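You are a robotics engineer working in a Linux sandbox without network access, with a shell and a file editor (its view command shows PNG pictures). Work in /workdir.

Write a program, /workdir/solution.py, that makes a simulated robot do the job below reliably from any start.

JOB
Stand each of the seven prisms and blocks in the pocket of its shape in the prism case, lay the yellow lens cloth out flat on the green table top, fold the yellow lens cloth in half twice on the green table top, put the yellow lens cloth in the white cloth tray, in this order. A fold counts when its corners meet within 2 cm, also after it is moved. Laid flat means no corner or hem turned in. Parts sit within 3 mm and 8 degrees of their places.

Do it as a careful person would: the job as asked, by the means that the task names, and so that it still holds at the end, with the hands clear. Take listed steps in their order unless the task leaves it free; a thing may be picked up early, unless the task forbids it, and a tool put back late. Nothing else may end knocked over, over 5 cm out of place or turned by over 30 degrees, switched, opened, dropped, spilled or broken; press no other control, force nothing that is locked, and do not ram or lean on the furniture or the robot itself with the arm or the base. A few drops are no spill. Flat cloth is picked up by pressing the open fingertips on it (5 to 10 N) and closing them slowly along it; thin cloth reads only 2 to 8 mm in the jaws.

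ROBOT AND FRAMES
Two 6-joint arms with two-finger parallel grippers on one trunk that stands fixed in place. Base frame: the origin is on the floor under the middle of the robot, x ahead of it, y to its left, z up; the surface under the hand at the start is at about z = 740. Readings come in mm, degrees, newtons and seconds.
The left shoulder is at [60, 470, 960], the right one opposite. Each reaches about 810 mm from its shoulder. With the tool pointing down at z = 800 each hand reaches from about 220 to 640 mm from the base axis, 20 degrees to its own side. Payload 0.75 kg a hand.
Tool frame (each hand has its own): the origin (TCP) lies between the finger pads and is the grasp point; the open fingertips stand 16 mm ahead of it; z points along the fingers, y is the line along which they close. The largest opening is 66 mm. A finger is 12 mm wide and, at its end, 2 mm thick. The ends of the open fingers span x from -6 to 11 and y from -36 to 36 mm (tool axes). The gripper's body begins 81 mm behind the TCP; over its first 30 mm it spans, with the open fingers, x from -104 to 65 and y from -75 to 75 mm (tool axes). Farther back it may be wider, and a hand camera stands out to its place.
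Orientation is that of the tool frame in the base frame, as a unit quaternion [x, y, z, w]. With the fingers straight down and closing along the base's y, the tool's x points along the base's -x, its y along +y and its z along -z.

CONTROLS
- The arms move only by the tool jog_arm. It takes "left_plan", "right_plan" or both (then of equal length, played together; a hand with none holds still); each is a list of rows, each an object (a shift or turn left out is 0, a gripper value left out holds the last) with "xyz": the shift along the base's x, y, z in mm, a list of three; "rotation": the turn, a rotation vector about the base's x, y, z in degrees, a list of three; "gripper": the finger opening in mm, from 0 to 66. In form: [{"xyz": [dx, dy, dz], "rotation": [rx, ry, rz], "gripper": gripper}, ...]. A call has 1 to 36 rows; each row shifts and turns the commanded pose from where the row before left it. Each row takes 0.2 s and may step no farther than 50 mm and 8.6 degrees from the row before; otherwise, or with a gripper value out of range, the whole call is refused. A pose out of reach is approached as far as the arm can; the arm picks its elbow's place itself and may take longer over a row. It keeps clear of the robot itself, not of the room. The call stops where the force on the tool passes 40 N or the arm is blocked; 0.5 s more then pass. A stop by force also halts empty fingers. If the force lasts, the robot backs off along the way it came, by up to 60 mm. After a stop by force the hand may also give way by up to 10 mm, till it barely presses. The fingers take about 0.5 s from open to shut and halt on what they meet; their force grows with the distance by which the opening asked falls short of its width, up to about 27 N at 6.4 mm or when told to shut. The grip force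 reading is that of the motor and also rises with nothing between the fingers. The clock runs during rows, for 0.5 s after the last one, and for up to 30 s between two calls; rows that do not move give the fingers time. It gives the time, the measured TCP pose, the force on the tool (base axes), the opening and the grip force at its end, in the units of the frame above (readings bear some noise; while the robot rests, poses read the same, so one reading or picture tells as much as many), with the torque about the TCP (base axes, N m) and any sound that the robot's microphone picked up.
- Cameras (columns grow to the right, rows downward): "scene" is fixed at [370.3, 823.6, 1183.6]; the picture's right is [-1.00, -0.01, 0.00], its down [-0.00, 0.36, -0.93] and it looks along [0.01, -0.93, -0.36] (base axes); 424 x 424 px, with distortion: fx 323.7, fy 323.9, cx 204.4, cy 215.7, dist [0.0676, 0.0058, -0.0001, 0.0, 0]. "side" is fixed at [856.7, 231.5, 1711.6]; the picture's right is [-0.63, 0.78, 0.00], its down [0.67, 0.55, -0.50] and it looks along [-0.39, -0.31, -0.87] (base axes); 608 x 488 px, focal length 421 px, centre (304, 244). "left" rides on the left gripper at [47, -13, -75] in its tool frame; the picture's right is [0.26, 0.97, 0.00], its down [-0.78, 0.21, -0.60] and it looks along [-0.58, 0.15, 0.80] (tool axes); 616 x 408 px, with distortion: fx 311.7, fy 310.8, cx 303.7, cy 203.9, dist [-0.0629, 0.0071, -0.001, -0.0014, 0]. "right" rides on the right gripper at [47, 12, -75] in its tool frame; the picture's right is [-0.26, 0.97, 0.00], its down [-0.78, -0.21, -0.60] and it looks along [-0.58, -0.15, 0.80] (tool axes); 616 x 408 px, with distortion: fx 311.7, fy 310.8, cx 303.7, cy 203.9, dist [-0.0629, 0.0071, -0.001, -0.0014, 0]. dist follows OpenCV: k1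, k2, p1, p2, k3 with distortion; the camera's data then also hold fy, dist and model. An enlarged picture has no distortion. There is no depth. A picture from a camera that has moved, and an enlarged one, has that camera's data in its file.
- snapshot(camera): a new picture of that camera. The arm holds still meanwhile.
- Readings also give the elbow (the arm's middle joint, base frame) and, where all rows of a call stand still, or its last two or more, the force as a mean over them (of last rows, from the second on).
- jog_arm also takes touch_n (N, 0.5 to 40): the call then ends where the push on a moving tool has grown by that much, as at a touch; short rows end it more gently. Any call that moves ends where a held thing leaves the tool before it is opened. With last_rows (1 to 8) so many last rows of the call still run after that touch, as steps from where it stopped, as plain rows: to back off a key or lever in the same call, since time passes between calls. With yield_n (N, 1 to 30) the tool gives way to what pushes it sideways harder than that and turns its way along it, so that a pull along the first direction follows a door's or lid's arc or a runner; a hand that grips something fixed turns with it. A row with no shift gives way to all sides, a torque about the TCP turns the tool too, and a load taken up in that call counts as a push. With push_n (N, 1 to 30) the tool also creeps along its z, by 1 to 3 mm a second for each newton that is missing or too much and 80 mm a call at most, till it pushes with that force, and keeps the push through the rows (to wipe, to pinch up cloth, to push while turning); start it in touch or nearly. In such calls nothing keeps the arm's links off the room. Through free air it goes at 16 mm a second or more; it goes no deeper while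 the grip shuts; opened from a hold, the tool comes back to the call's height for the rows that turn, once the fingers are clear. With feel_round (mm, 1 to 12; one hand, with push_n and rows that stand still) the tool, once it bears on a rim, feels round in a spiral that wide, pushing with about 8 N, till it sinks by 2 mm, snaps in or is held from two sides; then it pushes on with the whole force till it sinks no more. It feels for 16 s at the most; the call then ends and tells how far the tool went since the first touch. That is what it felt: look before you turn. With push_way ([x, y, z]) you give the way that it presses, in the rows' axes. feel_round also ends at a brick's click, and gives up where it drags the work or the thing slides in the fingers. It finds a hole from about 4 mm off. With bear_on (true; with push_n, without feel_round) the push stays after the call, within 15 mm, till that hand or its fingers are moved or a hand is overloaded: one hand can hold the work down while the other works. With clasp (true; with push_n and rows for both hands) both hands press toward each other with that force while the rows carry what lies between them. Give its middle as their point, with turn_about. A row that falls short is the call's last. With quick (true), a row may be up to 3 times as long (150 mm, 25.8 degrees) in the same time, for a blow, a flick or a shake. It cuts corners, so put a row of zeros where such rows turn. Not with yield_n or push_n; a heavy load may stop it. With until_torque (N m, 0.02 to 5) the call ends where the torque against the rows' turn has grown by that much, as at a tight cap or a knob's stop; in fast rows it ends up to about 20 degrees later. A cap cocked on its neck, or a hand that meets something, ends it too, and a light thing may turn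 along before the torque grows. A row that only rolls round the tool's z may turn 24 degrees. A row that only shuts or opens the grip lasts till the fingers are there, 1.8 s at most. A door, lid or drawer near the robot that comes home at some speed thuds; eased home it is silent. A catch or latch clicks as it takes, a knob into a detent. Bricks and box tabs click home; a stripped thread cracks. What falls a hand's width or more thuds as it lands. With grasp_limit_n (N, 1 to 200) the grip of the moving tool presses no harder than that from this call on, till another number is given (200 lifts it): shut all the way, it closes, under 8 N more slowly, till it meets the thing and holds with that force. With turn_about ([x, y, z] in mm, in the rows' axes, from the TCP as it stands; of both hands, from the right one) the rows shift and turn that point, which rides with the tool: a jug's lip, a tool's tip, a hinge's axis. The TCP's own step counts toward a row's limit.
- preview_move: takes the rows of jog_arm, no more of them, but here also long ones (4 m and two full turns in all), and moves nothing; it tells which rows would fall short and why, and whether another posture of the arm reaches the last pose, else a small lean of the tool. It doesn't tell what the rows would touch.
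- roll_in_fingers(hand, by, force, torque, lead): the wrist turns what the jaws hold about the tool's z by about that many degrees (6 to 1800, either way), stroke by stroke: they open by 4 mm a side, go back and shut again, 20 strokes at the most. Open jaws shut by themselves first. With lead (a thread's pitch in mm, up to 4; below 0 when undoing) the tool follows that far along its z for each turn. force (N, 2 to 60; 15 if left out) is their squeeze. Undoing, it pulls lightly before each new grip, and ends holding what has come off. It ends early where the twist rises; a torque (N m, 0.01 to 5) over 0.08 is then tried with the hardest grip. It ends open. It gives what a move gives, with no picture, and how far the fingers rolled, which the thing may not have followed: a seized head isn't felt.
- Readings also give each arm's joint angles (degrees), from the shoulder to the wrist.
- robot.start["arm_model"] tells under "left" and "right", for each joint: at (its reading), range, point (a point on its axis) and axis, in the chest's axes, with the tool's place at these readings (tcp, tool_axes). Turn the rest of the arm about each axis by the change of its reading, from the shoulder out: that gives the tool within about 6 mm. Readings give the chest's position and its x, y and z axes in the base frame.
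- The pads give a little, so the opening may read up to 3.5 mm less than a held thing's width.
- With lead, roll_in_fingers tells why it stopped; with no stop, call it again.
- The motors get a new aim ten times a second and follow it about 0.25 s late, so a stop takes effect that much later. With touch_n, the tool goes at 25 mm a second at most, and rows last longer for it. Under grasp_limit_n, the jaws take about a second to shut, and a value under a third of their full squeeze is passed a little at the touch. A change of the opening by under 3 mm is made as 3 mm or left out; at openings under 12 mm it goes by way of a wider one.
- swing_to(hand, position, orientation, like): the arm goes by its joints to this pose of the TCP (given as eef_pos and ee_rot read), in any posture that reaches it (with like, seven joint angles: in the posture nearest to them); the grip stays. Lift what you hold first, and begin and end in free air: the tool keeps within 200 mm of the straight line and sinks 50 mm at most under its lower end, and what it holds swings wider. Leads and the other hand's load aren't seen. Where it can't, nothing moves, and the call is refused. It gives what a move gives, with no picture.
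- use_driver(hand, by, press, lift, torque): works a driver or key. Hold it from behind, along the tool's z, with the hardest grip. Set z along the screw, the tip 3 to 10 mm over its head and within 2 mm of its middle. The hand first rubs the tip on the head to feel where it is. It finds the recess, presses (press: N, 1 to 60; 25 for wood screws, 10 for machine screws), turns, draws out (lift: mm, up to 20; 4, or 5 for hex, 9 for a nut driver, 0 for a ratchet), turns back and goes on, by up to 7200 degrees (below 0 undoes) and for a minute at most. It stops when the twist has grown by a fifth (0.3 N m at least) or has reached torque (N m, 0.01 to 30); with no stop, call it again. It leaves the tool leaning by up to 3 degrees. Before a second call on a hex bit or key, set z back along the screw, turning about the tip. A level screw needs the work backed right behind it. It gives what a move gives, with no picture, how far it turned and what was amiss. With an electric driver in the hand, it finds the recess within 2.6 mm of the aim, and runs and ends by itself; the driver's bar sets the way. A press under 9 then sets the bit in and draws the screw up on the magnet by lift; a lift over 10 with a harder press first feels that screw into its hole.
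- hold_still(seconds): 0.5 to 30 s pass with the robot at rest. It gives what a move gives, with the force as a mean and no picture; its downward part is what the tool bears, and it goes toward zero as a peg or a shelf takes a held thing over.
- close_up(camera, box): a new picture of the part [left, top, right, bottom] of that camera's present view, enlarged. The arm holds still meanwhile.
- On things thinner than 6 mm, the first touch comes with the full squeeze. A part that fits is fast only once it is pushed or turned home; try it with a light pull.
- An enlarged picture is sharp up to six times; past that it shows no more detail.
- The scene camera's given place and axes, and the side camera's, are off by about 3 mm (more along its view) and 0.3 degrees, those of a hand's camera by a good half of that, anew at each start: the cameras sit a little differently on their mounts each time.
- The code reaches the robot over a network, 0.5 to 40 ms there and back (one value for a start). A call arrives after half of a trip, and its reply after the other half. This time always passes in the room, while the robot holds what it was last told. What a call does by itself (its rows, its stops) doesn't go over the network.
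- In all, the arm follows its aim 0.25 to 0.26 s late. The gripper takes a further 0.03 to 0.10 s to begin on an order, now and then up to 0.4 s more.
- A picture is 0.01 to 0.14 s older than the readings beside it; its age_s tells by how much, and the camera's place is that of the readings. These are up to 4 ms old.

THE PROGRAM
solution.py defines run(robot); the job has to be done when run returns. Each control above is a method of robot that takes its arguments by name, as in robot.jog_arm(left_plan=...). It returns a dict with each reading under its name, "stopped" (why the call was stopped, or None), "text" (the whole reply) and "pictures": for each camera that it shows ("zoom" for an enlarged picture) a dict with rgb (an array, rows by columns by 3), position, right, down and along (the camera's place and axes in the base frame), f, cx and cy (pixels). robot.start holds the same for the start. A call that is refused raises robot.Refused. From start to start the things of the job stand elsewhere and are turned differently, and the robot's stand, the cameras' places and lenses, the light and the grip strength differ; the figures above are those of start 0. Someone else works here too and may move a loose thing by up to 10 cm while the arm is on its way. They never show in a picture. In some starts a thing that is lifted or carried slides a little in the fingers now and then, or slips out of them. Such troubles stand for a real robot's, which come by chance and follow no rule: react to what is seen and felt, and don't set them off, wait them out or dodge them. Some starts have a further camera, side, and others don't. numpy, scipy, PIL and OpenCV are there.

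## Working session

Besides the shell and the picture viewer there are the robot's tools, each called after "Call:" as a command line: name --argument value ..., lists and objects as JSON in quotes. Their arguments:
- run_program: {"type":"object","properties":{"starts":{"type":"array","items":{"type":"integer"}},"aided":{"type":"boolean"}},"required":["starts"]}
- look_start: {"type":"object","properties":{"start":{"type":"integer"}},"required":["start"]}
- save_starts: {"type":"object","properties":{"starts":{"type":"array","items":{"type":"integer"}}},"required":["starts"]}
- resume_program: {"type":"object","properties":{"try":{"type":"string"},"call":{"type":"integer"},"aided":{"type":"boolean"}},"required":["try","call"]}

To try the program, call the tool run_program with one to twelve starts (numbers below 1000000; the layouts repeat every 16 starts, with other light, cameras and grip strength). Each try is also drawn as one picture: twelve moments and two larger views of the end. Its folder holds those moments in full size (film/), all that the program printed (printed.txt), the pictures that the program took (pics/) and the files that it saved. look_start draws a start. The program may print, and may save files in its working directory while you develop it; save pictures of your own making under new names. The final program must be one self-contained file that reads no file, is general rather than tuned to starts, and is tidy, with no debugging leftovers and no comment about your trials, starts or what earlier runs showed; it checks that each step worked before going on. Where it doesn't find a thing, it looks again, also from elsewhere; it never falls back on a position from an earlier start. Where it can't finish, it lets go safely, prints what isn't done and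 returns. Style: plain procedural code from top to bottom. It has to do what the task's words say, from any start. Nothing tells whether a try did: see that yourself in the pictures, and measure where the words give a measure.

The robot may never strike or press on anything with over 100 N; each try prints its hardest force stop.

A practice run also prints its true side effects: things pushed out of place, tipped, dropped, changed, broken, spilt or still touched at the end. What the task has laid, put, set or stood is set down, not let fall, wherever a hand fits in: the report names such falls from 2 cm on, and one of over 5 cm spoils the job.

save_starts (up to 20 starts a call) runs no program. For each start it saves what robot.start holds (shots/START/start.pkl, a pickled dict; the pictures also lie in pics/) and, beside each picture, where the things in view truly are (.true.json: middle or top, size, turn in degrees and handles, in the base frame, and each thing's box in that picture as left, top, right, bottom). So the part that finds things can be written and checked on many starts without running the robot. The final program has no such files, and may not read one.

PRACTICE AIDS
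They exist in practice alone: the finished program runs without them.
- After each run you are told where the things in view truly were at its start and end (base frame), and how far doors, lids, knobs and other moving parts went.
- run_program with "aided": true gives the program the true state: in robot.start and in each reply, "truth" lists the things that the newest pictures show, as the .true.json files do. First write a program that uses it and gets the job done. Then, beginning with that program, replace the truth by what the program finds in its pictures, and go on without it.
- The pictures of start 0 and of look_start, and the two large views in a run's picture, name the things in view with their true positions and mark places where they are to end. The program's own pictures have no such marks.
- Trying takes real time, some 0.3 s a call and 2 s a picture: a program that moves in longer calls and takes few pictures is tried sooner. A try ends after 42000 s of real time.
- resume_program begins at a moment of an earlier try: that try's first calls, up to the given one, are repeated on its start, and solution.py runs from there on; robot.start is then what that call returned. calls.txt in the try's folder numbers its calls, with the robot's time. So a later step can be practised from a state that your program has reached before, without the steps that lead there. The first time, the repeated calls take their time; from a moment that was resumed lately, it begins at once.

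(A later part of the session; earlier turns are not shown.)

View /workdir/v/a.png

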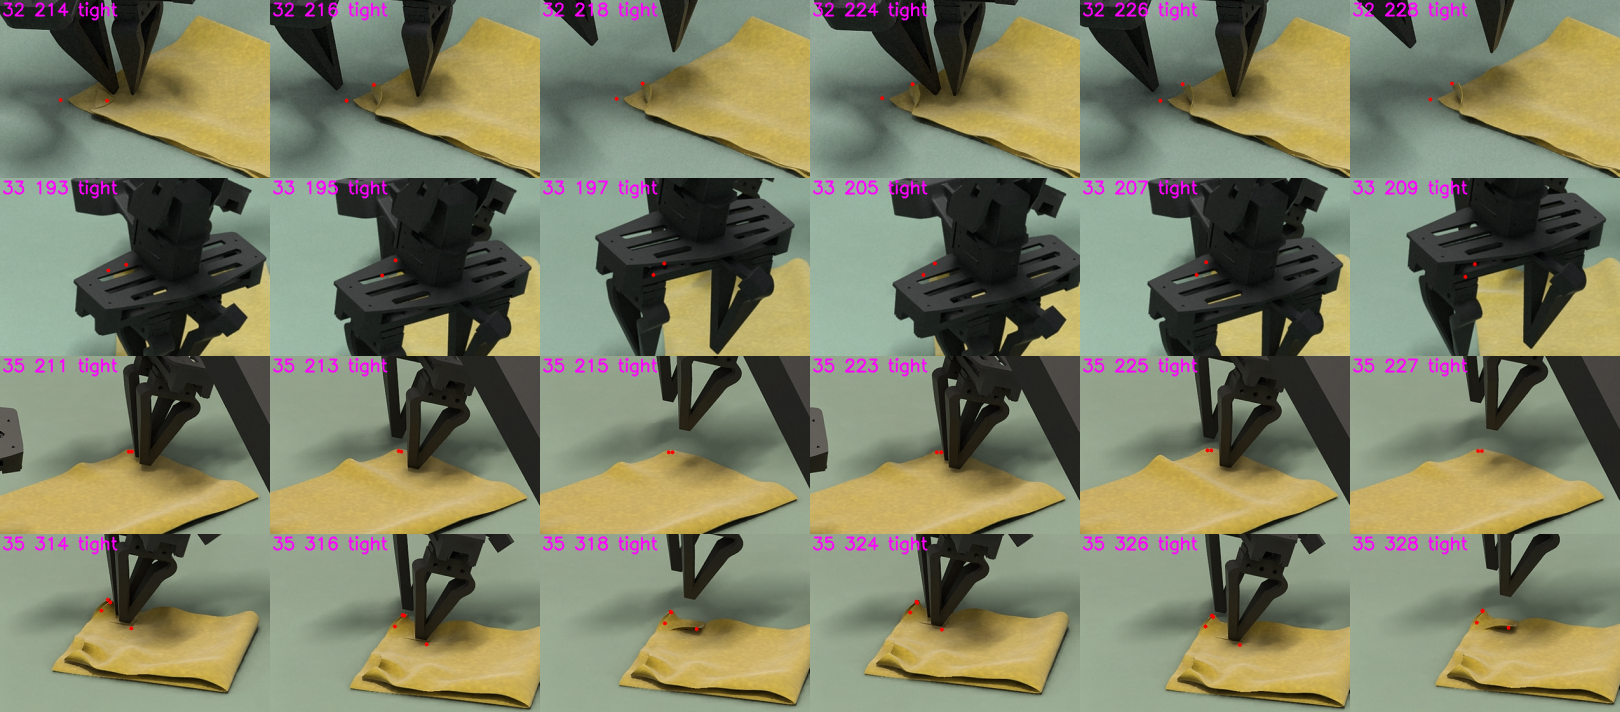

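```bash
cd /workdir; cat dev/e67.py | cut -c1-220 | head -50; cat src/85_spread.py
```

```text
def corner_of(quad,k):
    return {'at':quad[k],'inward':heading(unit(quad[k-1]-quad[k])+unit(quad[(k+1)%4]-quad[k])),'angle':90.}
def report(tag):
    outline=see_cloth(); quad=quadrangle(outline,0.); result(tag)
    cut=[((outline-quad[k])@bearing(corner_of(quad,k)['inward'])[:2]).min() for k in range(4)]
    log('REP',tag,np.round(cut),sides_of(quad).round(),TC().astype(int).tolist(),TRUTH['yellow lens cloth']['lies_open']); return outline,quad,cut
def hold(hand,point,force=8.):
    out=heading(point-world[hand]['shoulder'])
    way=stances(hand,[(point+1*UP,out+off,lean,.2*abs(off)) for off in (0,20,-20) for lean in (20,30,40,47)],46.)[0]
    swing(hand, posture_for(hand, shifted(way['pose'], 45.0 * UP)), TABLE_Z + 45.0, grip=46.); touch_down(hand,way['pose']); rub(hand,[{}],force,bear_on=True)
def main(robot):
    resume(robot); outline,quad,cut=report('flat')
    c=corner_of(quad,1); unroll(pinch_point(c,72.),-bearing(c['inward']))
    outline,quad,cut=report('flat')
    c=corner_of(quad,1)
    for depth in (35,22):
        hand=bear_on(pinch_point(c,depth),(c['inward'],c['inward']+180),depth*.8)
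        if hand: rub(hand,[{}],7.); probe('dab',[hand]); slide_off([hand],[40*UP]); probe('up',[hand])
    outline,quad,cut=report('flat')
    c=corner_of(quad,3); out=-bearing(c['inward']); c=dict(c,at=pinch_point(c,cut[3])[:2],angle=180.,square=True)
    way=pinch_stances('right',c,['nip'])[0]
    checkpoint('ear')
    step_aside(['left']); pinch({'right':way}); hold('left',pinch_point(c,230.))
    slide_off(['right'],[20*UP]); probe('nipped',['right'])
    take_readings(robot.jog_arm(right_plan=[{'gripper':0.},{},{},{}],grasp_limit_n=2.)); log('grip',opening('right'),world['readings']['right_gripper_force'])
    for k in range(4):
        slide_off(['right'],[20*out]); log('grip',opening('right'),world['readings']['right_gripper_force']); probe('pull',['right'])
    set_grips({'right':30.},2,grasp_limit_n=200.); slide_off(HANDS,[40*UP]); report('flat')


# ---------------------------------------------------------------- spreading the cloth

def spot_on(outline, k, doubt):
    """A point of an outline, described like a corner."""
    ahead, behind = outline[(k + 12) % len(outline)] - outline[k], outline[k - 12] - outline[k]
    angle = (heading(behind) - heading(ahead)) % 360.0
    return {"at": outline[k], "inward": heading(ahead) + angle / 2, "angle": angle, "doubt": doubt}


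def likely_corners(outline, last):
    """An outline's corners, with less doubt on those that the last lay makes likely to be the cloth's own."""
    corners, is_open = corners_along(outline), area_of(outline) > 0.72 * CLOTH_SIDE ** 2
    known = [(spot, doubt) for spot, doubt in last["held"] if doubt < 12.0 or is_open]
    if last["out"] is not None:
        known.append((outline[(outline @ last["out"][:2]).argmax()], 0.0))
    for spot, doubt in known:
        near = [corner for corner in corners if np.linalg.norm(corner["at"] - spot[:2]) < 32.0]
        if not near:
            near = [spot_on(outline, np.linalg.norm(outline - spot[:2], axis=1).argmin(), 40.0)]
            corners += near
        corner = min(near, key=lambda corner: corner["doubt"])
        corner["doubt"] = corner["doubt"] + 20.0 if is_open and doubt else 1.0 + 0.2 * min(corner["doubt"], 40.0)
    for corner in corners:
        corner["doubt"] += 25.0 * sum(np.linalg.norm(corner["at"] - spot) < 40.0 for spot in last["missed"])
    return corners


def pairs_along(outline, corners, spent):
    """Pairs of spots on an outline that may be neighbouring corners of the cloth, with their doubt; the best first."""
    pairs = []
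    for first in sorted(corners, key=lambda corner: corner["doubt"])[:4]:
        within = np.linalg.norm(outline - first["at"], axis=1) < 0.85 * CLOTH_SIDE
        for second in corners + [spot_on(outline, k, 50.0) for k in np.flatnonzero(within != np.roll(within, 1))]:
            span = np.linalg.norm(first["at"] - second["at"])
            doubt = first["doubt"] + min(second["doubt"], 50.0) + 0.15 * max(0.0, 275.0 - span) + 1.5 * max(0.0, span - 298.0)
            if spent and all(min(np.linalg.norm(c["at"] - spot[:2]) for spot in spent) < 55.0 for c in (first, second)):
                doubt += 70.0
            if span > 150.0 and first["doubt"] < min(second["doubt"], 35.0):
                pairs.append((doubt, first, second))
    return sorted(pairs, key=lambda pair: pair[0])


def trailing(outline, left, right):
    """1 if the cloth lies beyond the line between two spots, as the robot sees it; -1 if it lies before it."""
    return 1.0 if (outline.mean(axis=0) - right["at"]) @ bearing(heading(left["at"] - right["at"]) - 90.0)[:2] > 0 else -1.0


def turned_stances(pair, out):
    """Stances for both hands on a pair of spots that suit them also when the cloth has been trailed along `out`."""
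    line, across = pair[0]["at"] - pair[1]["at"], world["place"][1][:, 1]
    options = {}
    for hand, corner, side in zip(HANDS, pair, (0.5, -0.5)):
        end = world["place"][0] - CLOTH_SIDE / 2 * out + side * np.linalg.norm(line) * across
        outward = heading(end - world[hand]["shoulder"]) - heading(across) + heading(line)
        options[hand] = pinch_stances(hand, corner, lambda yaw: 0.25 * max(0.0, abs(wrap(yaw - outward)) - 45.0))
    return next(joint_stances(options), None)


def opening_hold(outline, last):
    """The stances from which a crumpled cloth is likeliest to open, of both hands or else of one, or None; and the way
    in which both hands are to trail it."""
    corners, spent = likely_corners(outline, last), [spot for spot, _ in last["held"]]
    if len(spent) == 1 and last["out"] is not None:
        spent.append(outline[(outline @ last["out"][:2]).argmax()])
    best, (ahead, across, _) = (110.0, None, None), world["place"][1].T
    for doubt, *pair in pairs_along(outline, corners, spent)[:6]:
        for left, right in (pair, pair[::-1]):
            twist, out = abs(wrap(heading(left["at"] - right["at"]) - heading(across))), trailing(outline, left, right) * ahead
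            chosen = twist < 125.0 and doubt < best[0] and turned_stances((left, right), out)
            if chosen:
                cost = doubt + 0.05 * twist + 0.2 * sum(way["cost"] for way in chosen.values())
                best = min(best, (cost, chosen, out), key=lambda option: option[0])
    if best[1] is None:
        for corner, hand in itertools.product(corners, HANDS):
            for way in pinch_stances(hand, corner)[:1]:
                best = min(best, (corner["doubt"] + 0.3 * way["cost"] - 1e3, {hand: way}, None), key=lambda option: option[0])
    return best[1:]


def hang_and_lay(chosen, out, last):
    """Pinch the cloth at these stances, let it hang and trail it onto its place. Gives a record of that lay."""
    place = world["place"]
    step_aside(hand for hand in HANDS if hand not in chosen)
    if not pinch(chosen):
        return dict(last, missed=last["missed"] + [way["corner"]["at"] for way in chosen.values()])
    if len(chosen) == 1:
        out = trail_across(*chosen, place)
    elif not lay_down(place[0] - (CLOTH_SIDE / 2 - 15.0) * out + 10.0 * place[1][:, 0], out, heading(place[1][:, 1])):
        out = None
    held = [(tip(hand), way["corner"]["doubt"]) for hand, way in chosen.items()]
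    put_down(place)
    world["cloth"] = place[0]
    return {"held": [] if out is None else held, "out": out, "missed": []}


def spread_cloth():
    """Hang the cloth from spots ever nearer to two of its corners till it lies open, and flatten it. Tells whether it
    lies flat."""
    last, slack = {"held": [], "out": None, "missed": []}, 0.0
    for _ in range(16):
        outline = see_cloth()
        world["last"] = last
        checkpoint("w%d" % _)
        corners = open_corners(outline)
        if corners:
            if flatten(corners, slack):
                return True
            outline, last, slack = see_cloth(), {"held": [], "out": None, "missed": []}, slack + 3.0
        chosen, out = (None, None) if outline is None else opening_hold(outline, last)
        log("CHOSE", chosen and {h: (w["corner"]["at"].round().tolist(), round(w["corner"]["doubt"])) for h, w in chosen.items()})
        if chosen is None:
            return False
        last = hang_and_lay(chosen, out, last)
    return False
```

```bash
cd /workdir; for n in $(seq 20 81); do [ -f dev/e$n.py ] && echo -n "e$n:$(grep -o '^def [a-zA-Z_0-9]*' dev/e$n.py | cut -c5- | grep -v '^main$\|^run$' | tr '\n' ',') "; done | fold -w 220; echo; for v in 2 3 4 5; do echo v$v $(cat src_v$v/8*.py | grep -o '^def [a-z_0-9]*' | cut -c5- | tr '\n' ' '); done; grep -h -A6 "^CLOTH_PINCHES\|^PINCHES" src_v[2345]/8*.py | cut -c1-150 | head -40
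```

```text
e20:own,rest,watch,forces, e21: e22: e23:choose, e26:TC,true_corner,pair,pinch_pose,trial, e27: e28: e29: e30: e31:trial, e32:trial, e33: e34: e35: e40:chain_on, e41: e42: e43: e44: e45: e46: e47:level_test, e48:staged, 
e49: e50:classic, e51: e52: e53:trial, e54: e55: e56: e57: e58: e59: e60: e61: e62: e63: e64:ramp,low_tip,hold_down,scoop, e65: e66:measures, e67:corner_of,report,hold, e68:trial, e69: e70: e71: e72: e73: e74: e75: e76: 
e77: e78:intool, e80:trials,job, e81:see_cloth, 
v2 tip tip_pose effort arm_points apart things stances joint_stances closing_way pinch_point hover_joints pinch_stances has_cloth sharpened inspect roll_for pinch_pose rub press_and_close release pinch plan_way lead bar lead_bar stretch draping lay_down trail trail_across put_down push_tray spot_on likely_corners pairs_along trailing turned_stances opening_hold turning_hold open_corners hang_and_lay spread_cloth grab tilted holding_stances convey rising open_toward slide_off touch_down bear_on crease iron drag see_quadrangle measures fold_once arc ramp low_tip move_upper_finger hold_down glide scoop bear_along fold_again stow see_tray shift_tray clear_place make_room make_strip press_strip make_packet stow_packet fold_and_stow
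v3 tip tip_pose effort arm_points apart things stances joint_stances closing_way pinch_point hover_joints pinch_stances has_cloth sharpened inspect roll_for pinch_pose rub press_and_close release pinch plan_way lead bar lead_bar stretch draping lay_down trail trail_across put_down push_tray tilted slide_off touch_down bear_on iron rows_through sliding_stances slide come_down spot_on likely_corners pairs_along trailing turned_stances opening_hold turning_hold open_corners hang_and_lay spread_cloth side_pose flattest_pose low_tip glide move_upper_fingers slip_under shut_on convey slip_out ruck border_along find_mouth find_corner take_corners see_quadrangle measures half_circle turn_page hold_down scoop stow see_tray shift_tray clear_place make_room bring fold make_strip first_fold make_packet stow_packet fold_and_stow
v4 tip tip_pose effort arm_points apart things stances joint_stances closing_way pinch_point hover_joints pinch_stances has_cloth sharpened inspect roll_for pinch_pose rub press_and_close release pinch plan_way lead bar lead_bar stretch draping lay_down trail trail_across put_down push_tray slide_off rows_through rocked come_down riding_stances slide draw swivel scrape treading_stances tread open_corners doubtful_hems flatten spot_on likely_corners pairs_along trailing turned_stances opening_hold hang_and_lay spread_cloth side_pose flattest_pose low_tip glide move_upper_fingers slip_under shut_on convey slip_out ruck border_along find_mouth find_corner take_corners see_quadrangle measures half_circle turn_page hold_down scoop stow see_tray shift_tray restore_tray clear_place make_room bring fold make_strip first_fold make_packet stow_packet fold_and_stow
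v5 tip tip_pose effort arm_points apart things stances joint_stances closing_way pinch_point hover_joints pinch_stances has_cloth sharpened inspect roll_for pinch_pose rub press_and_close release pinch plan_way lead bar lead_bar stretch draping lay_down trail trail_across put_down push_tray slide_off rows_through rocked come_down riding_stances slide draw swivel scrape treading_stances tread open_corners doubtful_hems flatten spot_on likely_corners pairs_along trailing turned_stances opening_hold hang_and_lay spread_cloth see_corners see_quadrangle measures find_tip convey bite_of arch corner_stances folding_stances leave_corners left_lying take_all_layers fold_over stow see_tray shift_tray restore_tray clear_place make_room bring fold make_strip first_fold make_packet stow_packet fold_and_stow
CLOTH_PINCHES = {"corner": [(32.0, 9.0, 1.0), (36.0, 14.0, 1.0), (32.0, 23.0, 0.0)],
                 "hem": [(40.0, 13.0, 0.7), (44.0, 17.0, 1.1), (40.0, 27.0, 0.0)]}


def tip(hand):
    return apply(tool(hand), TIP)

--
CLOTH_PINCHES = {"corner": [(32.0, 9.0, 1.0), (36.0, 14.0, 1.0), (32.0, 23.0, 0.0)],
                 "hem": [(40.0, 13.0, 0.7), (44.0, 17.0, 1.1), (40.0, 27.0, 0.0)]}


def tip(hand):
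    return apply(tool(hand), TIP)

--
CLOTH_PINCHES = {"corner": [(32.0, 9.0, 1.0), (36.0, 14.0, 1.0), (32.0, 23.0, 0.0)],
                 "hem": [(40.0, 13.0, 0.7), (44.0, 17.0, 1.1), (40.0, 27.0, 0.0)]}


def tip(hand):
    return apply(tool(hand), TIP)

--
CLOTH_PINCHES = {"corner": [(32.0, 9.0, 1.0), (36.0, 14.0, 1.0), (32.0, 23.0, 0.0)],
                 "layers": [(40.0, 13.0, 1.5), (42.0, 15.0, 2.0), (46.0, 17.0, 1.0)],
                 "hem": [(40.0, 13.0, 0.7), (44.0, 17.0, 1.1), (40.0, 27.0, 0.0)]}


def tip(hand):
    return apply(tool(hand), TIP)
```

```bash
cd /workdir; cat src_v2/8*.py | sed -n '/^def fold_once/,/^def arc/p' | cut -c1-160; cat dev/e50.py | cut -c1-170 | head -24; cat dev/mid.py | cut -c1-170 | head; grep -h "^RES\|RES fold1\|FOLD" runs/05[0-9]_*/out.txt runs/06[0-5]_*/out.txt 2>/dev/null | cut -c1-110 | head -50
```

```text
def fold_once(quad):
    """Hang the flat cloth by a hem, trail half of it away onto the table and lay the other half back on it.

    Tells whether the hands got through with it.
    """
    width, bite = sides_of(quad)[[1, 3]].mean(), grab(quad)
    if bite is None:
        return False
    out, hang, world["cloth"] = bearing(0.0), CLOTH_SIDE - bite[0], world["strip place"]
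    aim = world["cloth"] - CLOTH_SIDE / 4 * out, np.eye(3)
    way = [(apply(aim, hang * np.array([x, 0.0, z])) + 7.0 * UP, 0.0)
           for x, z in ((-0.2, 1.16), (-0.12, 1.04), (0.12, 0.9), (0.37, 0.68), (0.57, 0.45))]
    up = rising(apply(aim, hang * np.array([0.1, 0.0, 1.19])), 0.0)
    rim, tangents = along_outline(SQUARE * [70.0, width] + [35.0, 0.0], 5.0, 10.0)
    rim, normals = rim[rim[:, 0] < 65.0], np.cross(tangents, UP)[rim[:, 0] < 65.0]

    def free_hem(guess, reach):
        probe("look", [])
        motion, misfit = displacement(apply(guess, rim), normals @ guess[1].T, [look(hand) for hand in HANDS], reach)
        return compose(motion, guess), misfit

    def lay_on(goal, steps):
        return convey(HANDS, [(apply(goal, bite + [x - 3.0, 0.0, z]), heading(goal[1][:, 0])) for x, z in steps], 18.0)

    for steps in (up + way[:1], way[-2::-1], way[-2::-1]):
        if not (convey(HANDS, steps) and convey(HANDS, way[1:])):
            return False
        goal, misfit = free_hem(aim, 45.0)
        if misfit < 3.5:
            break
    if not (lay_on(goal, ((88, 95), (47, 55))) and lay_on(free_hem(goal, 12.0)[0], ((18, 26), (0, 12), (0, 7)))):
        return False
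    open_toward(HANDS, -out, 36.0)
    return slide_off(HANDS, [10.0 * UP, 35.0 * UP])


def arc(first, last, angles):
def classic(q, side, shares, plies, roll=40., top=90., low=12., ahead=0., cams=('scene',)):
    spots = {h: on_side(q, side, s) for h, s in shares.items()}; hands = list(spots); cams = tuple(hands) + cams
    chosen = grab(spots, {h: plies for h in hands})
    if chosen is None: return False
    shots('pinched', cams); log(TC().round().astype(int).tolist())
    out = bearing(spots[hands[0]]['inward']); axis = np.cross(UP, out); ways = {}
    for h, s in shares.items():
        first = world[h]['pin']; inset = (first - lifted(spots[h]['at'], TABLE_Z)) @ out
        last = lifted(on_side(q, (side + 2) % 4, 1 - s)['at'], TABLE_Z) - (inset - ahead) * out
        ways[h] = [lifted(first + t * (last - first), TABLE_Z + z) for t, z in ((.06, .25 * top), (.22, .65 * top), (.45, top), (.6, top), (.8, .62 * top), (.94, .3 * top
    turns = [to_matrix(axis * roll * t) for t in (0, .1, .4, .6, .85, 1, 1)]
    for a, b in ((0, 2), (2, 4), (4, 7)):
        if not convey({h: w[a:b] for h, w in ways.items()}, turns[a:b], 18.): return False
        shots('step%d' % b, cams); log(TC().round().astype(int).tolist())
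    settle({h: tilted(ways[h][-1], tool(h)[1]) for h in hands}, 1.5, 2)
    back = {h: -tool(h)[1][:, 1] * np.sign(tool(h)[1][:, 1] @ out) for h in hands}
    open_outward(back, 40.); shots('opened', cams); folded('opened', heading(out))
    move({h: [shifted(tool(h), 25 * out + 3 * UP), shifted(tool(h), 50 * out + 25 * UP)] for h in hands}, 10.); shots('away', cams); folded('away', heading(out))
    lift_off(hands, 40.)
    return True
def main(robot):
    resume(robot); q=quadrangle(see_cloth(),0.); log(q.round().tolist(), TC().round().tolist())
    FILM[0]=box_corners([400,0,790],[120,100,60])
    classic(q,2,dict(right=.42),2)
def probe(tag,cams=('scene',)):
    world['tag']=tag
    for c in cams: look(c)
    world['tag']=None
    log('  probe',tag,TC().astype(int).tolist(),{h[0]:(tip(h).round().astype(int).tolist(),opening(h)) for h in HANDS})
def take(spots,kinds):
    options={h:pinch_stances(h,spots[h],[kinds[h]]) for h in spots}
    chosen=next(joint_stances(options),None)
    if chosen is None: log('no stances',{h:len(o) for h,o in options.items()}); return False
    for h in HANDS:
[127 210s] RES fold1 max 288 plan 288 ['2/1: +7 -8 +5', '3/0: -1 +9 +9']
[115 198s] RES fold1 max 291 plan 291 ['2/1: -1 -11 +12', '3/0: -3 +13 +11']
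[117 202s] RES fold1 max 288 plan 288 ['2/1: -11 -1 +1', '3/0: -2 +16 +5']
```

```bash
cd /workdir; cp -r src src_v7; sed -n 1,55p src/70_cloth.py; sed -n 76,218p src/70_cloth.py; grep -n "def pointing" -A6 src/10_arm.py
```

```text
# ---------------------------------------------------------------- seeing the cloth and the tray

CLOTH_SIDE, TRAY_SIDE, TRAY_HEIGHT = 290.0, 210.0, 25.0
MAP_STEP = 2.0
MAP = grid_on((150, -800), (950, 600), MAP_STEP, TABLE_Z + 1.5)
SQUARE = np.array([[1.0, 1], [-1, 1], [-1, -1], [1, -1]]) / 2


def cloth_mask(view):
    """What is yellow in a picture, with the pale sheen on the ridges within it."""
    r, g, b = np.moveaxis(cv2.GaussianBlur(view["rgb"], (0, 0), 0.6) + 4.0, -1, 0).clip(1.0)
    yellow = r * g / (b * b) * (r > 0.9 * g) * (r < 1.55 * g) * (g > 35)
    width = int(view["focal"] / 36) * 2 + 1
    within = cv2.morphologyEx((yellow > 3.0).astype(np.uint8), cv2.MORPH_CLOSE, np.ones((width, width), np.uint8))
    return (within > 0) & (yellow > 1.8)


def largest_patch(mask):
    labels = ndimage.label(mask)[0]
    return ndimage.binary_fill_holes(labels == 1 + np.bincount(labels.ravel(), minlength=2)[1:].argmax())


def depth_in(region):
    """How far each cell of the map lies inside a region; below zero outside it."""
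    inner, outer = (cv2.distanceTransform(part.astype(np.uint8), cv2.DIST_L2, 5) for part in (region, ~region))
    return (inner - outer - np.where(region, 0.5, -0.5)).clip(-500, 500) * MAP_STEP


def map_at(values, points):
    cells = (np.asarray(points, float)[..., :2] - MAP[0, 0, :2]) / MAP_STEP
    return ndimage.map_coordinates(values, [cells[..., 1], cells[..., 0]], order=1, mode="nearest")


def region_of(polygon):
    cells = (np.asarray(polygon)[:, :2] - MAP[0, 0, :2]) / MAP_STEP * 16
    return cv2.fillPoly(np.zeros(MAP.shape[:2], np.uint8), [cells.round().astype(np.int32)], 1, shift=4) > 0


def outline_of(region):
    """Points round a region of the map, counter-clockwise and 2 mm apart."""
    contours = cv2.findContours(region.astype(np.uint8), cv2.RETR_EXTERNAL, cv2.CHAIN_APPROX_NONE)[0]
    line = max(contours, key=len)[::-1, 0] * MAP_STEP + MAP[0, 0, :2]
    line = ndimage.gaussian_filter1d(line, 0.8, axis=0, mode="wrap")
    line = np.r_[line, line[:1]]
    marks = np.r_[0.0, np.cumsum(np.linalg.norm(np.diff(line, axis=0), axis=1))]
    return np.array([np.interp(np.arange(0.0, marks[-1] - 1.0, 2.0), marks, axis) for axis in line.T]).T


def rectangle(place, length, width):
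    """The corners of a level rectangle round a pose, counter-clockwise from its far left one."""
    return apply(place, np.c_[SQUARE * [length, width], np.zeros(4)])



def watch(spot):
    """Pictures of a spot of the table from high above, taken by the hands that are near enough."""
    target, goals = lifted(spot, TABLE_Z), {}
    near = sorted(HANDS, key=lambda hand: reach_to(hand, target))
    near = near if reach_to(near[1], target) <= 770.0 else near[:1]
    for hand in near:
        outward = heading(target - world[hand]["shoulder"])
        options = (viewpoint(hand, target, distance, sight_line(outward, tilt), (305, 95 + 50 * len(near)), outward)
                   for distance, tilt in ((510.0, 18.0), (460.0, 5.0), (435.0, -8.0), (380.0, -15.0)))
        goals[hand] = next((q for q in options if q is not None), None)
    near = [hand for hand in near if goals[hand] is not None]
    if len(near) == 2 and apart({hand: {"q": q, "pose": tool_at(hand, q), "gape": 66.0} for hand, q in goals.items()}) < 30.0:
        near = near[:1]
    swing_all({hand: goals[hand] if hand in near else rest(hand) for hand in HANDS})
    return [look(hand) for hand in near]


def chart(views, region=True):
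    """Maps of the cloth within a region, of the bare table and of all that the views show."""
    yellow, seen = share_seen(views, [cloth_mask(view) for view in views], MAP)
    green = share_seen(views, [table_and_glass(view)[0] for view in views], MAP)[0]
    return largest_patch(region & (yellow > np.maximum(0.3, 1.1 * green))), green > 0.3, seen > 0.5


def see_cloth():
    """The cloth's outline, from as many views as it takes to see all of it; None if it is nowhere on the table."""
    views, spot, outline = [], world["cloth"], None
    elsewhere = [(450, -50), (520, -380), (520, 250), (680, -250), (420, -600), (420, 550)]
    for _ in range(7):
        views += watch(spot)
        cloth, _, seen = chart(views)
        if cloth.sum() * MAP_STEP ** 2 < 5000.0:
            spot = elsewhere[0]
            elsewhere = elsewhere[1:] + [spot]
            continue
        outline, world["cloth"] = outline_of(cloth), MAP[cloth].mean(axis=0)
        cut = outline[map_at(depth_in(seen), outline) < 3.0]
        if len(cut) < 3:
            break
        spot = cut[np.linalg.norm(cut - spot[:2], axis=1).argmax()]
    return outline


def area_of(outline):
    return cv2.contourArea(outline.astype(np.float32))


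def four_corners(outline, out):
    """An outline's corners as a rectangle's, counter-clockwise from the far left one as seen along the heading `out`."""
    yaw = out + wrap(cv2.minAreaRect(outline.astype(np.float32))[2] - out, 90.0)
    return [{"at": outline[(outline @ bearing(yaw + angle)[:2]).argmax()], "inward": yaw + angle + 180.0, "angle": 90.0}
            for angle in (45.0, 135.0, 225.0, 315.0)]


def shape_of(outline, corners):
    """The lengths of the left, near, right and far side between four corners, and how far the outline strays from them."""
    points = np.array([corner["at"] for corner in corners])
    stray = max(abs(cv2.pointPolygonTest(points.astype(np.float32), point, True)) for point in outline.tolist())
    return np.linalg.norm(np.roll(points, -1, axis=0) - points, axis=1), stray


def quadrangle(outline, out):
    """Where straight lines along an outline's four sides meet, counter-clockwise from the far left as seen along `out`."""
    ends, lines = np.array([corner["at"] for corner in four_corners(outline, out)]), []
    for first, last in zip(ends, np.roll(ends, -1, axis=0)):
        length, along = np.linalg.norm(last - first), unit(last - first)
        x, y = np.array([along, [-along[1], along[0]]]) @ (outline - (first + last) / 2).T
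        own = (np.abs(x) < 0.5 * length - 14.0) & (np.abs(y) < 35.0)
        dx, dy, *point = cv2.fitLine((outline[own] if own.sum() > 5 else np.array([first, last])).astype(np.float32),
                                     cv2.DIST_HUBER, 1.5, 0.01, 0.01).ravel()
        lines.append([-dy, dx, dy * point[0] - dx * point[1]])
    meetings = np.cross(np.roll(lines, 1, axis=0), lines)
    return meetings[:, :2] / (meetings[:, 2:] + 1e-9)


def on_side(quad, side, share=0.5):
    """A spot on the left, near, right or far side (0 to 3) of a quadrangle, described like a corner."""
    first, last = quad[side], quad[(side + 1) % 4]
    return {"at": first + share * (last - first), "inward": heading(last - first) + 90.0, "angle": 180.0, "square": True}


def corner_of(outline, quad, k):
    """A corner of the cloth's quadrangle, with how far the cloth stops short of it and how blunt it is there."""
    inward = heading(unit(quad[k - 1] - quad[k]) + unit(quad[(k + 1) % 4] - quad[k]))
    depth, across = ((outline - quad[k]) @ turn(2, inward)[:2, :2]).T
    return {"at": quad[k], "inward": inward, "angle": 90.0, "short": depth.min(), "blunt": np.ptp(across[depth < depth.min() + 9.0]) - 18.0}


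def frame_of(spot):
    return lifted(spot["at"], TABLE_Z), turn(2, spot["inward"])


def pose_of(quad):
    return lifted(quad.mean(axis=0), TABLE_Z), turn(2, heading(quad[0] + quad[3] - quad[1] - quad[2]))


def sides_of(quad):
    return np.linalg.norm(np.roll(quad, -1, axis=0) - quad, axis=1)


def find_tray(views):
    """The pose of the tray's floor, by matching a white square on the green; None if the views do not show it."""
    greens = [table_and_glass(view)[0] for view in views]
    whites = [(view["rgb"].min(axis=2) > 85) & ~green & ~cloth_mask(view) for view, green in zip(views, greens)]
    white, green = (share_seen(views, masks, MAP + (TRAY_HEIGHT - 4.0) * UP)[0] for masks in (whites, greens))
    evidence, half, best = np.float32(white * (MAP[..., 0] > 200.0) - green), 90, (0.0, None)
    for yaw in np.arange(-45.0, 45.0, 1.5):
        pattern = np.zeros((2 * half + 1, 2 * half + 1), np.float32)
        for side, value in ((TRAY_SIDE + 40.0, -1.0), (TRAY_SIDE, 1.0), (TRAY_SIDE - 70.0, 0.3)):
            corners = (SQUARE @ turn(2, yaw)[:2, :2].T * side / MAP_STEP + half) * 16
            cv2.fillPoly(pattern, [corners.round().astype(np.int32)], value, shift=4)
        _, score, _, (x, y) = cv2.minMaxLoc(cv2.filter2D(evidence, -1, pattern / np.abs(pattern).sum()))
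        if score > best[0]:
            best = (score, (lifted(MAP[y, x], TABLE_Z + 3.0), turn(2, yaw)))
    return best[1] if best[0] > 0.4 else None


def corners_along(outline):
    """The convex corners of an outline, each with its place, inward bisector and angle."""
    def angles(reach):
        ahead, behind = np.roll(outline, -reach, axis=0) - outline, np.roll(outline, reach, axis=0) - outline
        return np.degrees(np.arctan2(behind[:, 1], behind[:, 0]) - np.arctan2(ahead[:, 1], ahead[:, 0])) % 360, ahead

    wide, ahead = angles(14)
    fine = angles(6)[0]
    blunt = wide + fine
    peaks = np.flatnonzero((blunt == ndimage.minimum_filter1d(blunt, 21, mode="wrap")) & (wide < 150))
    return [{"at": outline[k], "inward": heading(ahead[k]) + wide[k] / 2, "angle": wide[k],
             "doubt": abs(wide[k] - 92.0) + 0.7 * abs(fine[k] - 98.0)} for k in peaks]


def choose_place(room):
    """The pose at which the flat cloth has room on the table, within reach of both hands."""
    clear = depth_in(~region_of(rectangle(world["case"], *2 * CASE_HALF[:2])))
    middles = grid_on((390, -220), (425, 5), 5.0, TABLE_Z).reshape(-1, 1, 3)
    rim = middles + along_outline(SQUARE * 295.0, 20.0, 0.0)[0]
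    nearest = map_at(clear, rim).min(axis=1)
    cost = 2.0 * (30.0 - map_at(room, rim[:, rim[0, :, 0] > 280.0]).min(axis=1)).clip(0)
    cost += 3.0 * (30.0 - nearest).clip(0) + 0.3 * (70.0 - nearest).clip(0) - 0.5 * middles[:, 0, 0]
    reach = reach_to("left", middles + [147.0, 147.0, 0.0])[:, 0]
    cost += 0.1 * reach + 0.4 * (reach - 670.0).clip(0) + 10.0 * (reach - 700.0).clip(0)
    return middles[cost.argmin(), 0], np.eye(3)
63:def pointing(yaw, lean=0.0):
64-    """Fingers down, leaning by `lean` toward the heading `yaw`, and closing across that heading."""
65-    return turn(2, yaw) @ turn(1, 180.0 - lean)
66-
67-
68-def compose(a, b):
69-    return a[0] + a[1] @ b[0], a[1] @ b[1]
```

```bash
cd /workdir; for s in 37 38 41; do echo == $s; grep -a "STATE\|FLATTEN\|CHOSE" runs/107_start$s/out.txt | cut -c1-165 | sed 's/  */ /g' | head -34; done
```

```text
== 37
[51 88s] CHOSE {'right': ([645.0, -330.0], 8)}
[78 145s] CHOSE {'right': ([636.0, -107.0], 11)}
[82 152s] CHOSE {'right': ([629.0, -340.0], 30)}
[110 198s] CHOSE {'right': ([537.0, -328.0], 19)}
[124 232s] CHOSE {'left': ([300.0, -8.0], 6), 'right': ([501.0, -154.0], 50)}
[143 268s] CHOSE {'left': ([280.0, 93.0], 47), 'right': ([550.0, 6.0], 9)}
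[173 318s] CHOSE {'left': ([510.0, 132.0], 9), 'right': ([312.0, 77.0], 16)}
[193 357s] STATE 0.83 t19 | d 8 z11 s-5 b 5 | d25 z10 s12 b18 | d12 z11 s 6 b 0 | d52 z 4 s-2 b 0 [284 290 209 293] [448 -17] 19
[193 357s] CHOSE {'left': ([300.0, 84.0], 9), 'right': ([388.0, -190.0], 6)}
[213 408s] STATE 0.97 t12 | d 0 z 4 s 7 b 3 | d22 z12 s 9 b21 | d 6 z 6 s 3 b 1 | d12 z 1 s 4 b 3 [285 288 286 290] [427 4] 5
[213 408s] FLATTEN [1 1 0 0] [0 0 0 0] [(0, 3), (1, 2)]
[224 439s] STATE 0.97 t15 | d 0 z 4 s 7 b 5 | d11 z15 s 9 b18 | d 6 z 5 s 4 b 4 | d12 z 1 s 5 b 6 [289 289 286 290] [426 3] 5
[224 439s] FLATTEN [1 1 0 0] [0 0 0 0] [(0, 3)]
[234 467s] STATE 0.98 t15 | d 4 z 4 s 4 b 2 | d12 z15 s10 b18 | d 7 z 5 s 4 b 4 | d12 z 1 s 3 b 0 [291 290 285 289] [426 3] 5
[234 467s] FLATTEN [1 1 0 0] [0 0 0 0] []
[251 497s] STATE 0.99 t15 | d 5 z 4 s 3 b-1 | d10 z15 s 9 b17 | d 6 z 5 s 5 b 5 | d13 z 1 s 2 b 0 [292 291 286 291] [429 -16] -1
[251 497s] FLATTEN [1 1 0 0] [0 1 0 0] [(1, 2)]
[261 528s] STATE 0.98 t13 | d 4 z 4 s 5 b 2 | d 9 z13 s 8 b16 | d 6 z 5 s 6 b 3 | d13 z 1 s 3 b 2 [290 289 283 290] [430 -15] -1
[261 528s] FLATTEN [1 1 0 0] [0 1 0 0] []
[278 556s] STATE 0.98 t13 | d 6 z 1 s 4 b 0 | d 4 z 4 s 5 b 3 | d12 z13 s 7 b14 | d 5 z 6 s 1 b 0 [290 289 290 282] [424 -12] -2
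[278 556s] FLATTEN [0 1 1 0] [0 0 1 0] []
[295 585s] STATE 0.99 t14 | d 6 z 1 s 6 b 7 | d 4 z 4 s 3 b-1 | d10 z14 s10 b16 | d 6 z 5 s 1 b 0 [291 291 291 289] [427 -15] 1
[295 585s] FLATTEN [0 1 1 0] [0 1 1 0] [(1, 2)]
[306 616s] STATE 0.99 t14 | d 7 z 1 s 4 b 5 | d 6 z 5 s 4 b 3 | d14 z14 s14 b19 | d 6 z 5 s 3 b 2 [287 293 292 287] [421 -23] 1
[306 616s] FLATTEN [0 1 1 0] [0 1 1 0] []
[309 618s] STATE 0.99 t14 | d 7 z 1 s 4 b 2 | d 6 z 5 s 5 b 3 | d15 z14 s13 b24 | d 6 z 5 s 3 b 1 [286 294 292 287] [421 -23] 1
[309 618s] CHOSE {'left': ([553.0, 122.0], 12), 'right': ([568.0, -164.0], 7)}
[330 655s] STATE 0.99 t14 | d 2 z11 s 2 b 3 | d 4 z 5 s 3 b 2 | d14 z14 s10 b15 | d 4 z13 s-2 b-2 [293 293 287 289] [434 -20] 3
[330 655s] FLATTEN [0 1 1 0] [0 0 0 0] [(0, 3), (1, 2)]
== 38
[51 89s] CHOSE {'right': ([688.0, -427.0], 11)}
[65 127s] CHOSE {'left': ([393.0, 66.0], 59), 'right': ([554.0, -132.0], 7)}
[91 173s] CHOSE {'left': ([459.0, 211.0], 1), 'right': ([328.0, -41.0], 5)}
[109 208s] STATE 0.93 t17 | d65 z 1 s26 b48 | d 3 z 3 s10 b 1 | d 1 z 9 s 0 b 2 | d 9 z17 s 2 b 2 [283 288 287 279] [432 -11] -8
[109 208s] FLATTEN [1 0 0 1] [0 0 0 0] [(0, 3), (1, 2)]
[119 238s] STATE 0.95 t17 | d67 z 1 s26 b51 | d 4 z 3 s 5 b 0 | d 2 z 6 s 2 b 8 | d 9 z17 s 3 b 7 [285 295 289 275] [431 -9] -8
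[119 238s] FLATTEN [1 0 1 1] [0 0 0 0] [(0, 3)]
[130 266s] STATE 0.96 t13 | d73 z 1 s35 b71 | d 1 z 3 s 4 b 0 | d 2 z 6 s 1 b 3 | d 1 z13 s-1 b 0 [289 291 286 285] [436 -6] -7
[130 266s] FLATTEN [1 0 0 1] [0 0 0 0] []
[147 295s] STATE 0.96 t13 | d 2 z13 s 1 b 0 | d75 z 1 s36 b84 | d 6 z 3 s 4 b 0 | d 7 z 6 s-2 b 0 [289 281 292 288] [427 2] 5
[150 296s] STATE 0.96 t13 | d 2 z13 s 1 b 0 | d75 z 1 s36 b82 | d 5 z 3 s 6 b 2 | d 7 z 6 s-2 b-2 [289 281 292 287] [427 2] 5
[150 296s] CHOSE {'left': ([568.0, 155.0], 5), 'right': ([576.0, -135.0], 14)}
[170 331s] STATE 0.95 t10 | d 3 z 9 s 2 b 0 | d74 z 1 s35 b81 | d 6 z 4 s 5 b 1 | d 5 z10 s-1 b 1 [286 284 292 287] [428 5] 0
[170 331s] FLATTEN [1 1 0 0] [0 0 0 0] [(0, 3), (1, 2)]
[181 362s] STATE 0.95 t10 | d 2 z 9 s 2 b 0 | d76 z 1 s37 b81 | d 6 z 5 s 7 b 3 | d 4 z10 s-2 b 0 [280 290 294 285] [428 2] 0
[184 363s] STATE 0.95 t10 | d 4 z 9 s 2 b 0 | d76 z 1 s36 b81 | d 6 z 5 s 8 b 5 | d 4 z10 s-1 b 1 [280 289 293 286] [428 2] 0
[184 363s] CHOSE {'left': ([576.0, 142.0], 1), 'right': ([566.0, -143.0], 3)}
[203 397s] STATE 0.96 t19 | d10 z19 s 1 b 0 | d74 z 1 s36 b81 | d 6 z 5 s 5 b 5 | d 9 z10 s 2 b 0 [284 287 293 286] [432 1] 0
[203 397s] CHOSE {'left': ([282.0, -91.0], 9), 'right': ([570.0, -141.0], 33)}
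[232 452s] STATE 0.85 t19 | d60 z 1 s20 b44 | d16 z 1 s 8 b-2 | d14 z11 s12 b11 | d 5 z19 s 1 b-2 [240 295 277 266] [395 0] -1
[232 452s] CHOSE {'left': ([529.0, -84.0], 9), 'right': ([270.0, -141.0], 32)}
[253 497s] STATE 0.87 t21 | d31 z21 s-7 b 9 | d71 z 1 s33 b38 | d15 z 8 s15 b 1 | d11 z12 s 5 b 3 [234 292 301 283] [452 17] -10
[253 497s] CHOSE {'left': ([302.0, -96.0], 4), 'right': ([585.0, -141.0], 26)}
[271 533s] STATE 0.92 t21 | d62 z 1 s27 b39 | d11 z 7 s13 b24 | d13 z19 s11 b12 | d11 z21 s 2 b 7 [285 288 282 281] [413 7] 0
[271 533s] FLATTEN [1 1 0 1] [0 0 0 0] [(0, 3), (1, 2)]
[282 564s] STATE 0.95 t21 | d61 z 1 s27 b39 | d 4 z 1 s 3 b 2 | d 3 z 3 s 6 b 7 | d10 z21 s 1 b 7 [291 297 286 277] [411 7] 1
[282 564s] FLATTEN [1 0 0 1] [0 0 0 0] [(0, 3)]
[293 594s] STATE 0.97 t11 | d64 z 1 s31 b56 | d 2 z 1 s 3 b 5 | d 4 z 3 s 5 b10 | d 5 z11 s-3 b 1 [289 294 287 283] [428 31] -3
[293 594s] FLATTEN [1 0 0 1] [0 0 0 0] []
[310 622s] STATE 0.96 t11 | d 3 z11 s-4 b 0 | d67 z 1 s31 b61 | d 5 z 1 s 6 b 8 | d 2 z 3 s 5 b 9 [284 287 293 283] [423 2] 0
[310 622s] FLATTEN [1 1 0 0] [0 0 0 0] []
[327 650s] STATE 0.97 t11 | d 6 z11 s-4 b 0 | d69 z 1 s31 b47 | d 4 z 1 s 5 b 2 | d 0 z 3 s 7 b 8 [283 290 295 284] [434 1] 1
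[327 650s] FLATTEN [1 1 0 0] [0 1 0 0] [(1, 2)]
== 41
[58 102s] CHOSE {'right': ([619.0, -158.0], 14)}
[72 135s] CHOSE {'left': ([282.0, 23.0], 1), 'right': ([487.0, -117.0], 50)}
[89 174s] CHOSE {'left': ([301.0, 136.0], 9), 'right': ([476.0, -69.0], 8)}
[110 211s] STATE 0.89 t23 | d15 z10 s 0 b-2 | d 1 z 1 s 4 b 3 | d66 z 1 s42 b75 | d10 z 1 s11 b21 [271 277 285 275] [431 -9] -1
[110 211s] CHOSE {'left': ([565.0, 127.0], 34), 'right': ([290.0, -3.0], 9)}
[145 267s] CHOSE {'left': ([291.0, 186.0], 48), 'right': ([509.0, 39.0], 9)}
[167 310s] STATE 0.92 t23 | d11 z11 s-6 b 5 | d64 z 2 s27 b28 | d12 z11 s15 b 7 | d 3 z 1 s 3 b13 [263 291 295 272] [429 7] -3
[167 310s] FLATTEN [1 1 1 1] [0 0 0 0] [(0, 3), (1, 2)]
[178 341s] STATE 0.95 t11 | d 8 z 4 s-3 b 7 | d68 z 1 s27 b20 | d 5 z10 s 6 b 8 | d 0 z 1 s 2 b13 [279 297 288 275] [421 20] -4
[178 341s] FLATTEN [1 1 1 0] [0 0 0 0] [(0, 3)]
[189 370s] STATE 0.95 t10 | d10 z 5 s-1 b 3 | d69 z 1 s29 b26 | d 9 z10 s 8 b 3 | d 7 z 1 s 5 b10 [280 291 290 281] [422 23] -4
[189 370s] FLATTEN [1 1 0 0] [0 0 0 0] []
[206 398s] STATE 0.96 t11 | d 9 z 5 s 0 b 5 | d66 z 1 s29 b30 | d 5 z 8 s 7 b 7 | d 6 z 1 s 3 b12 [280 293 290 284] [428 -2] 0
[206 398s] FLATTEN [1 1 0 0] [0 1 0 0] [(1, 2)]
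[217 429s] STATE 0.96 t10 | d 8 z 5 s-1 b 5 | d69 z 1 s29 b21 | d 4 z10 s 4 b 2 | d 0 z 1 s 2 b 7 [281 296 290 286] [407 29] 2
[217 429s] FLATTEN [1 1 0 0] [0 1 0 0] []
[234 457s] STATE 0.95 t12 | d 2 z 1 s 6 b14 | d 4 z 5 s 0 b 1 | d59 z 1 s24 b25 | d 3 z12 s 1 b 0 [288 275 289 288] [423 4] 0
[234 457s] FLATTEN [1 1 1 1] [0 0 1 0] []
[251 485s] STATE 0.97 t10 | d 0 z 1 s 5 b11 | d 3 z 4 s 2 b 0 | d64 z 1 s27 b27 | d 5 z10 s 0 b-2 [291 285 290 290] [428 3] 3
[251 485s] FLATTEN [0 1 1 0] [0 1 1 0] [(1, 2)]
[262 516s] STATE 0.96 t10 | d 2 z 1 s 7 b12 | d 4 z 2 s-2 b 0 | d60 z 1 s28 b45 | d 3 z10 s-1 b-2 [290 283 288 290] [415 -17] 2
[262 516s] FLATTEN [1 1 1 1] [0 1 1 0] []
[279 543s] STATE 0.95 t11 | d 6 z11 s 1 b 0 | d 5 z 1 s 4 b 8 | d 4 z 2 s 0 b 0 | d59 z 1 s27 b61 [294 289 283 277] [423 3] 3
[279 543s] FLATTEN [1 0 1 1] [0 0 1 1] []
[296 571s] STATE 0.92 t15 | d63 z 1 s28 b48 | d 6 z11 s 6 b 5 | d 3 z 1 s 7 b 8 | d10 z 2 s 0 b 3 [285 295 287 261] [425 -5] -3
[296 571s] FLATTEN [1 0 1 1] [1 0 0 1] []
[313 598s] STATE 0.96 t10 | d 5 z10 s 0 b 0 | d 7 z 1 s 7 b10 | d 5 z 2 s 0 b 0 | d60 z 1 s27 b58 [293 291 283 277] [426 -6] 0
[313 598s] FLATTEN [0 0 1 1] [0 0 1 1] []
[316 600s] STATE 0.96 t10 | d 7 z10 s-1 b-3 | d 5 z 1 s 5 b 4 | d 6 z 2 s 0 b 0 | d60 z 1 s28 b61 [292 290 281 276] [427 -7] 0
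[316 600s] CHOSE {'left': ([290.0, 136.0], 25), 'right': ([278.0, -149.0], 10)}
```

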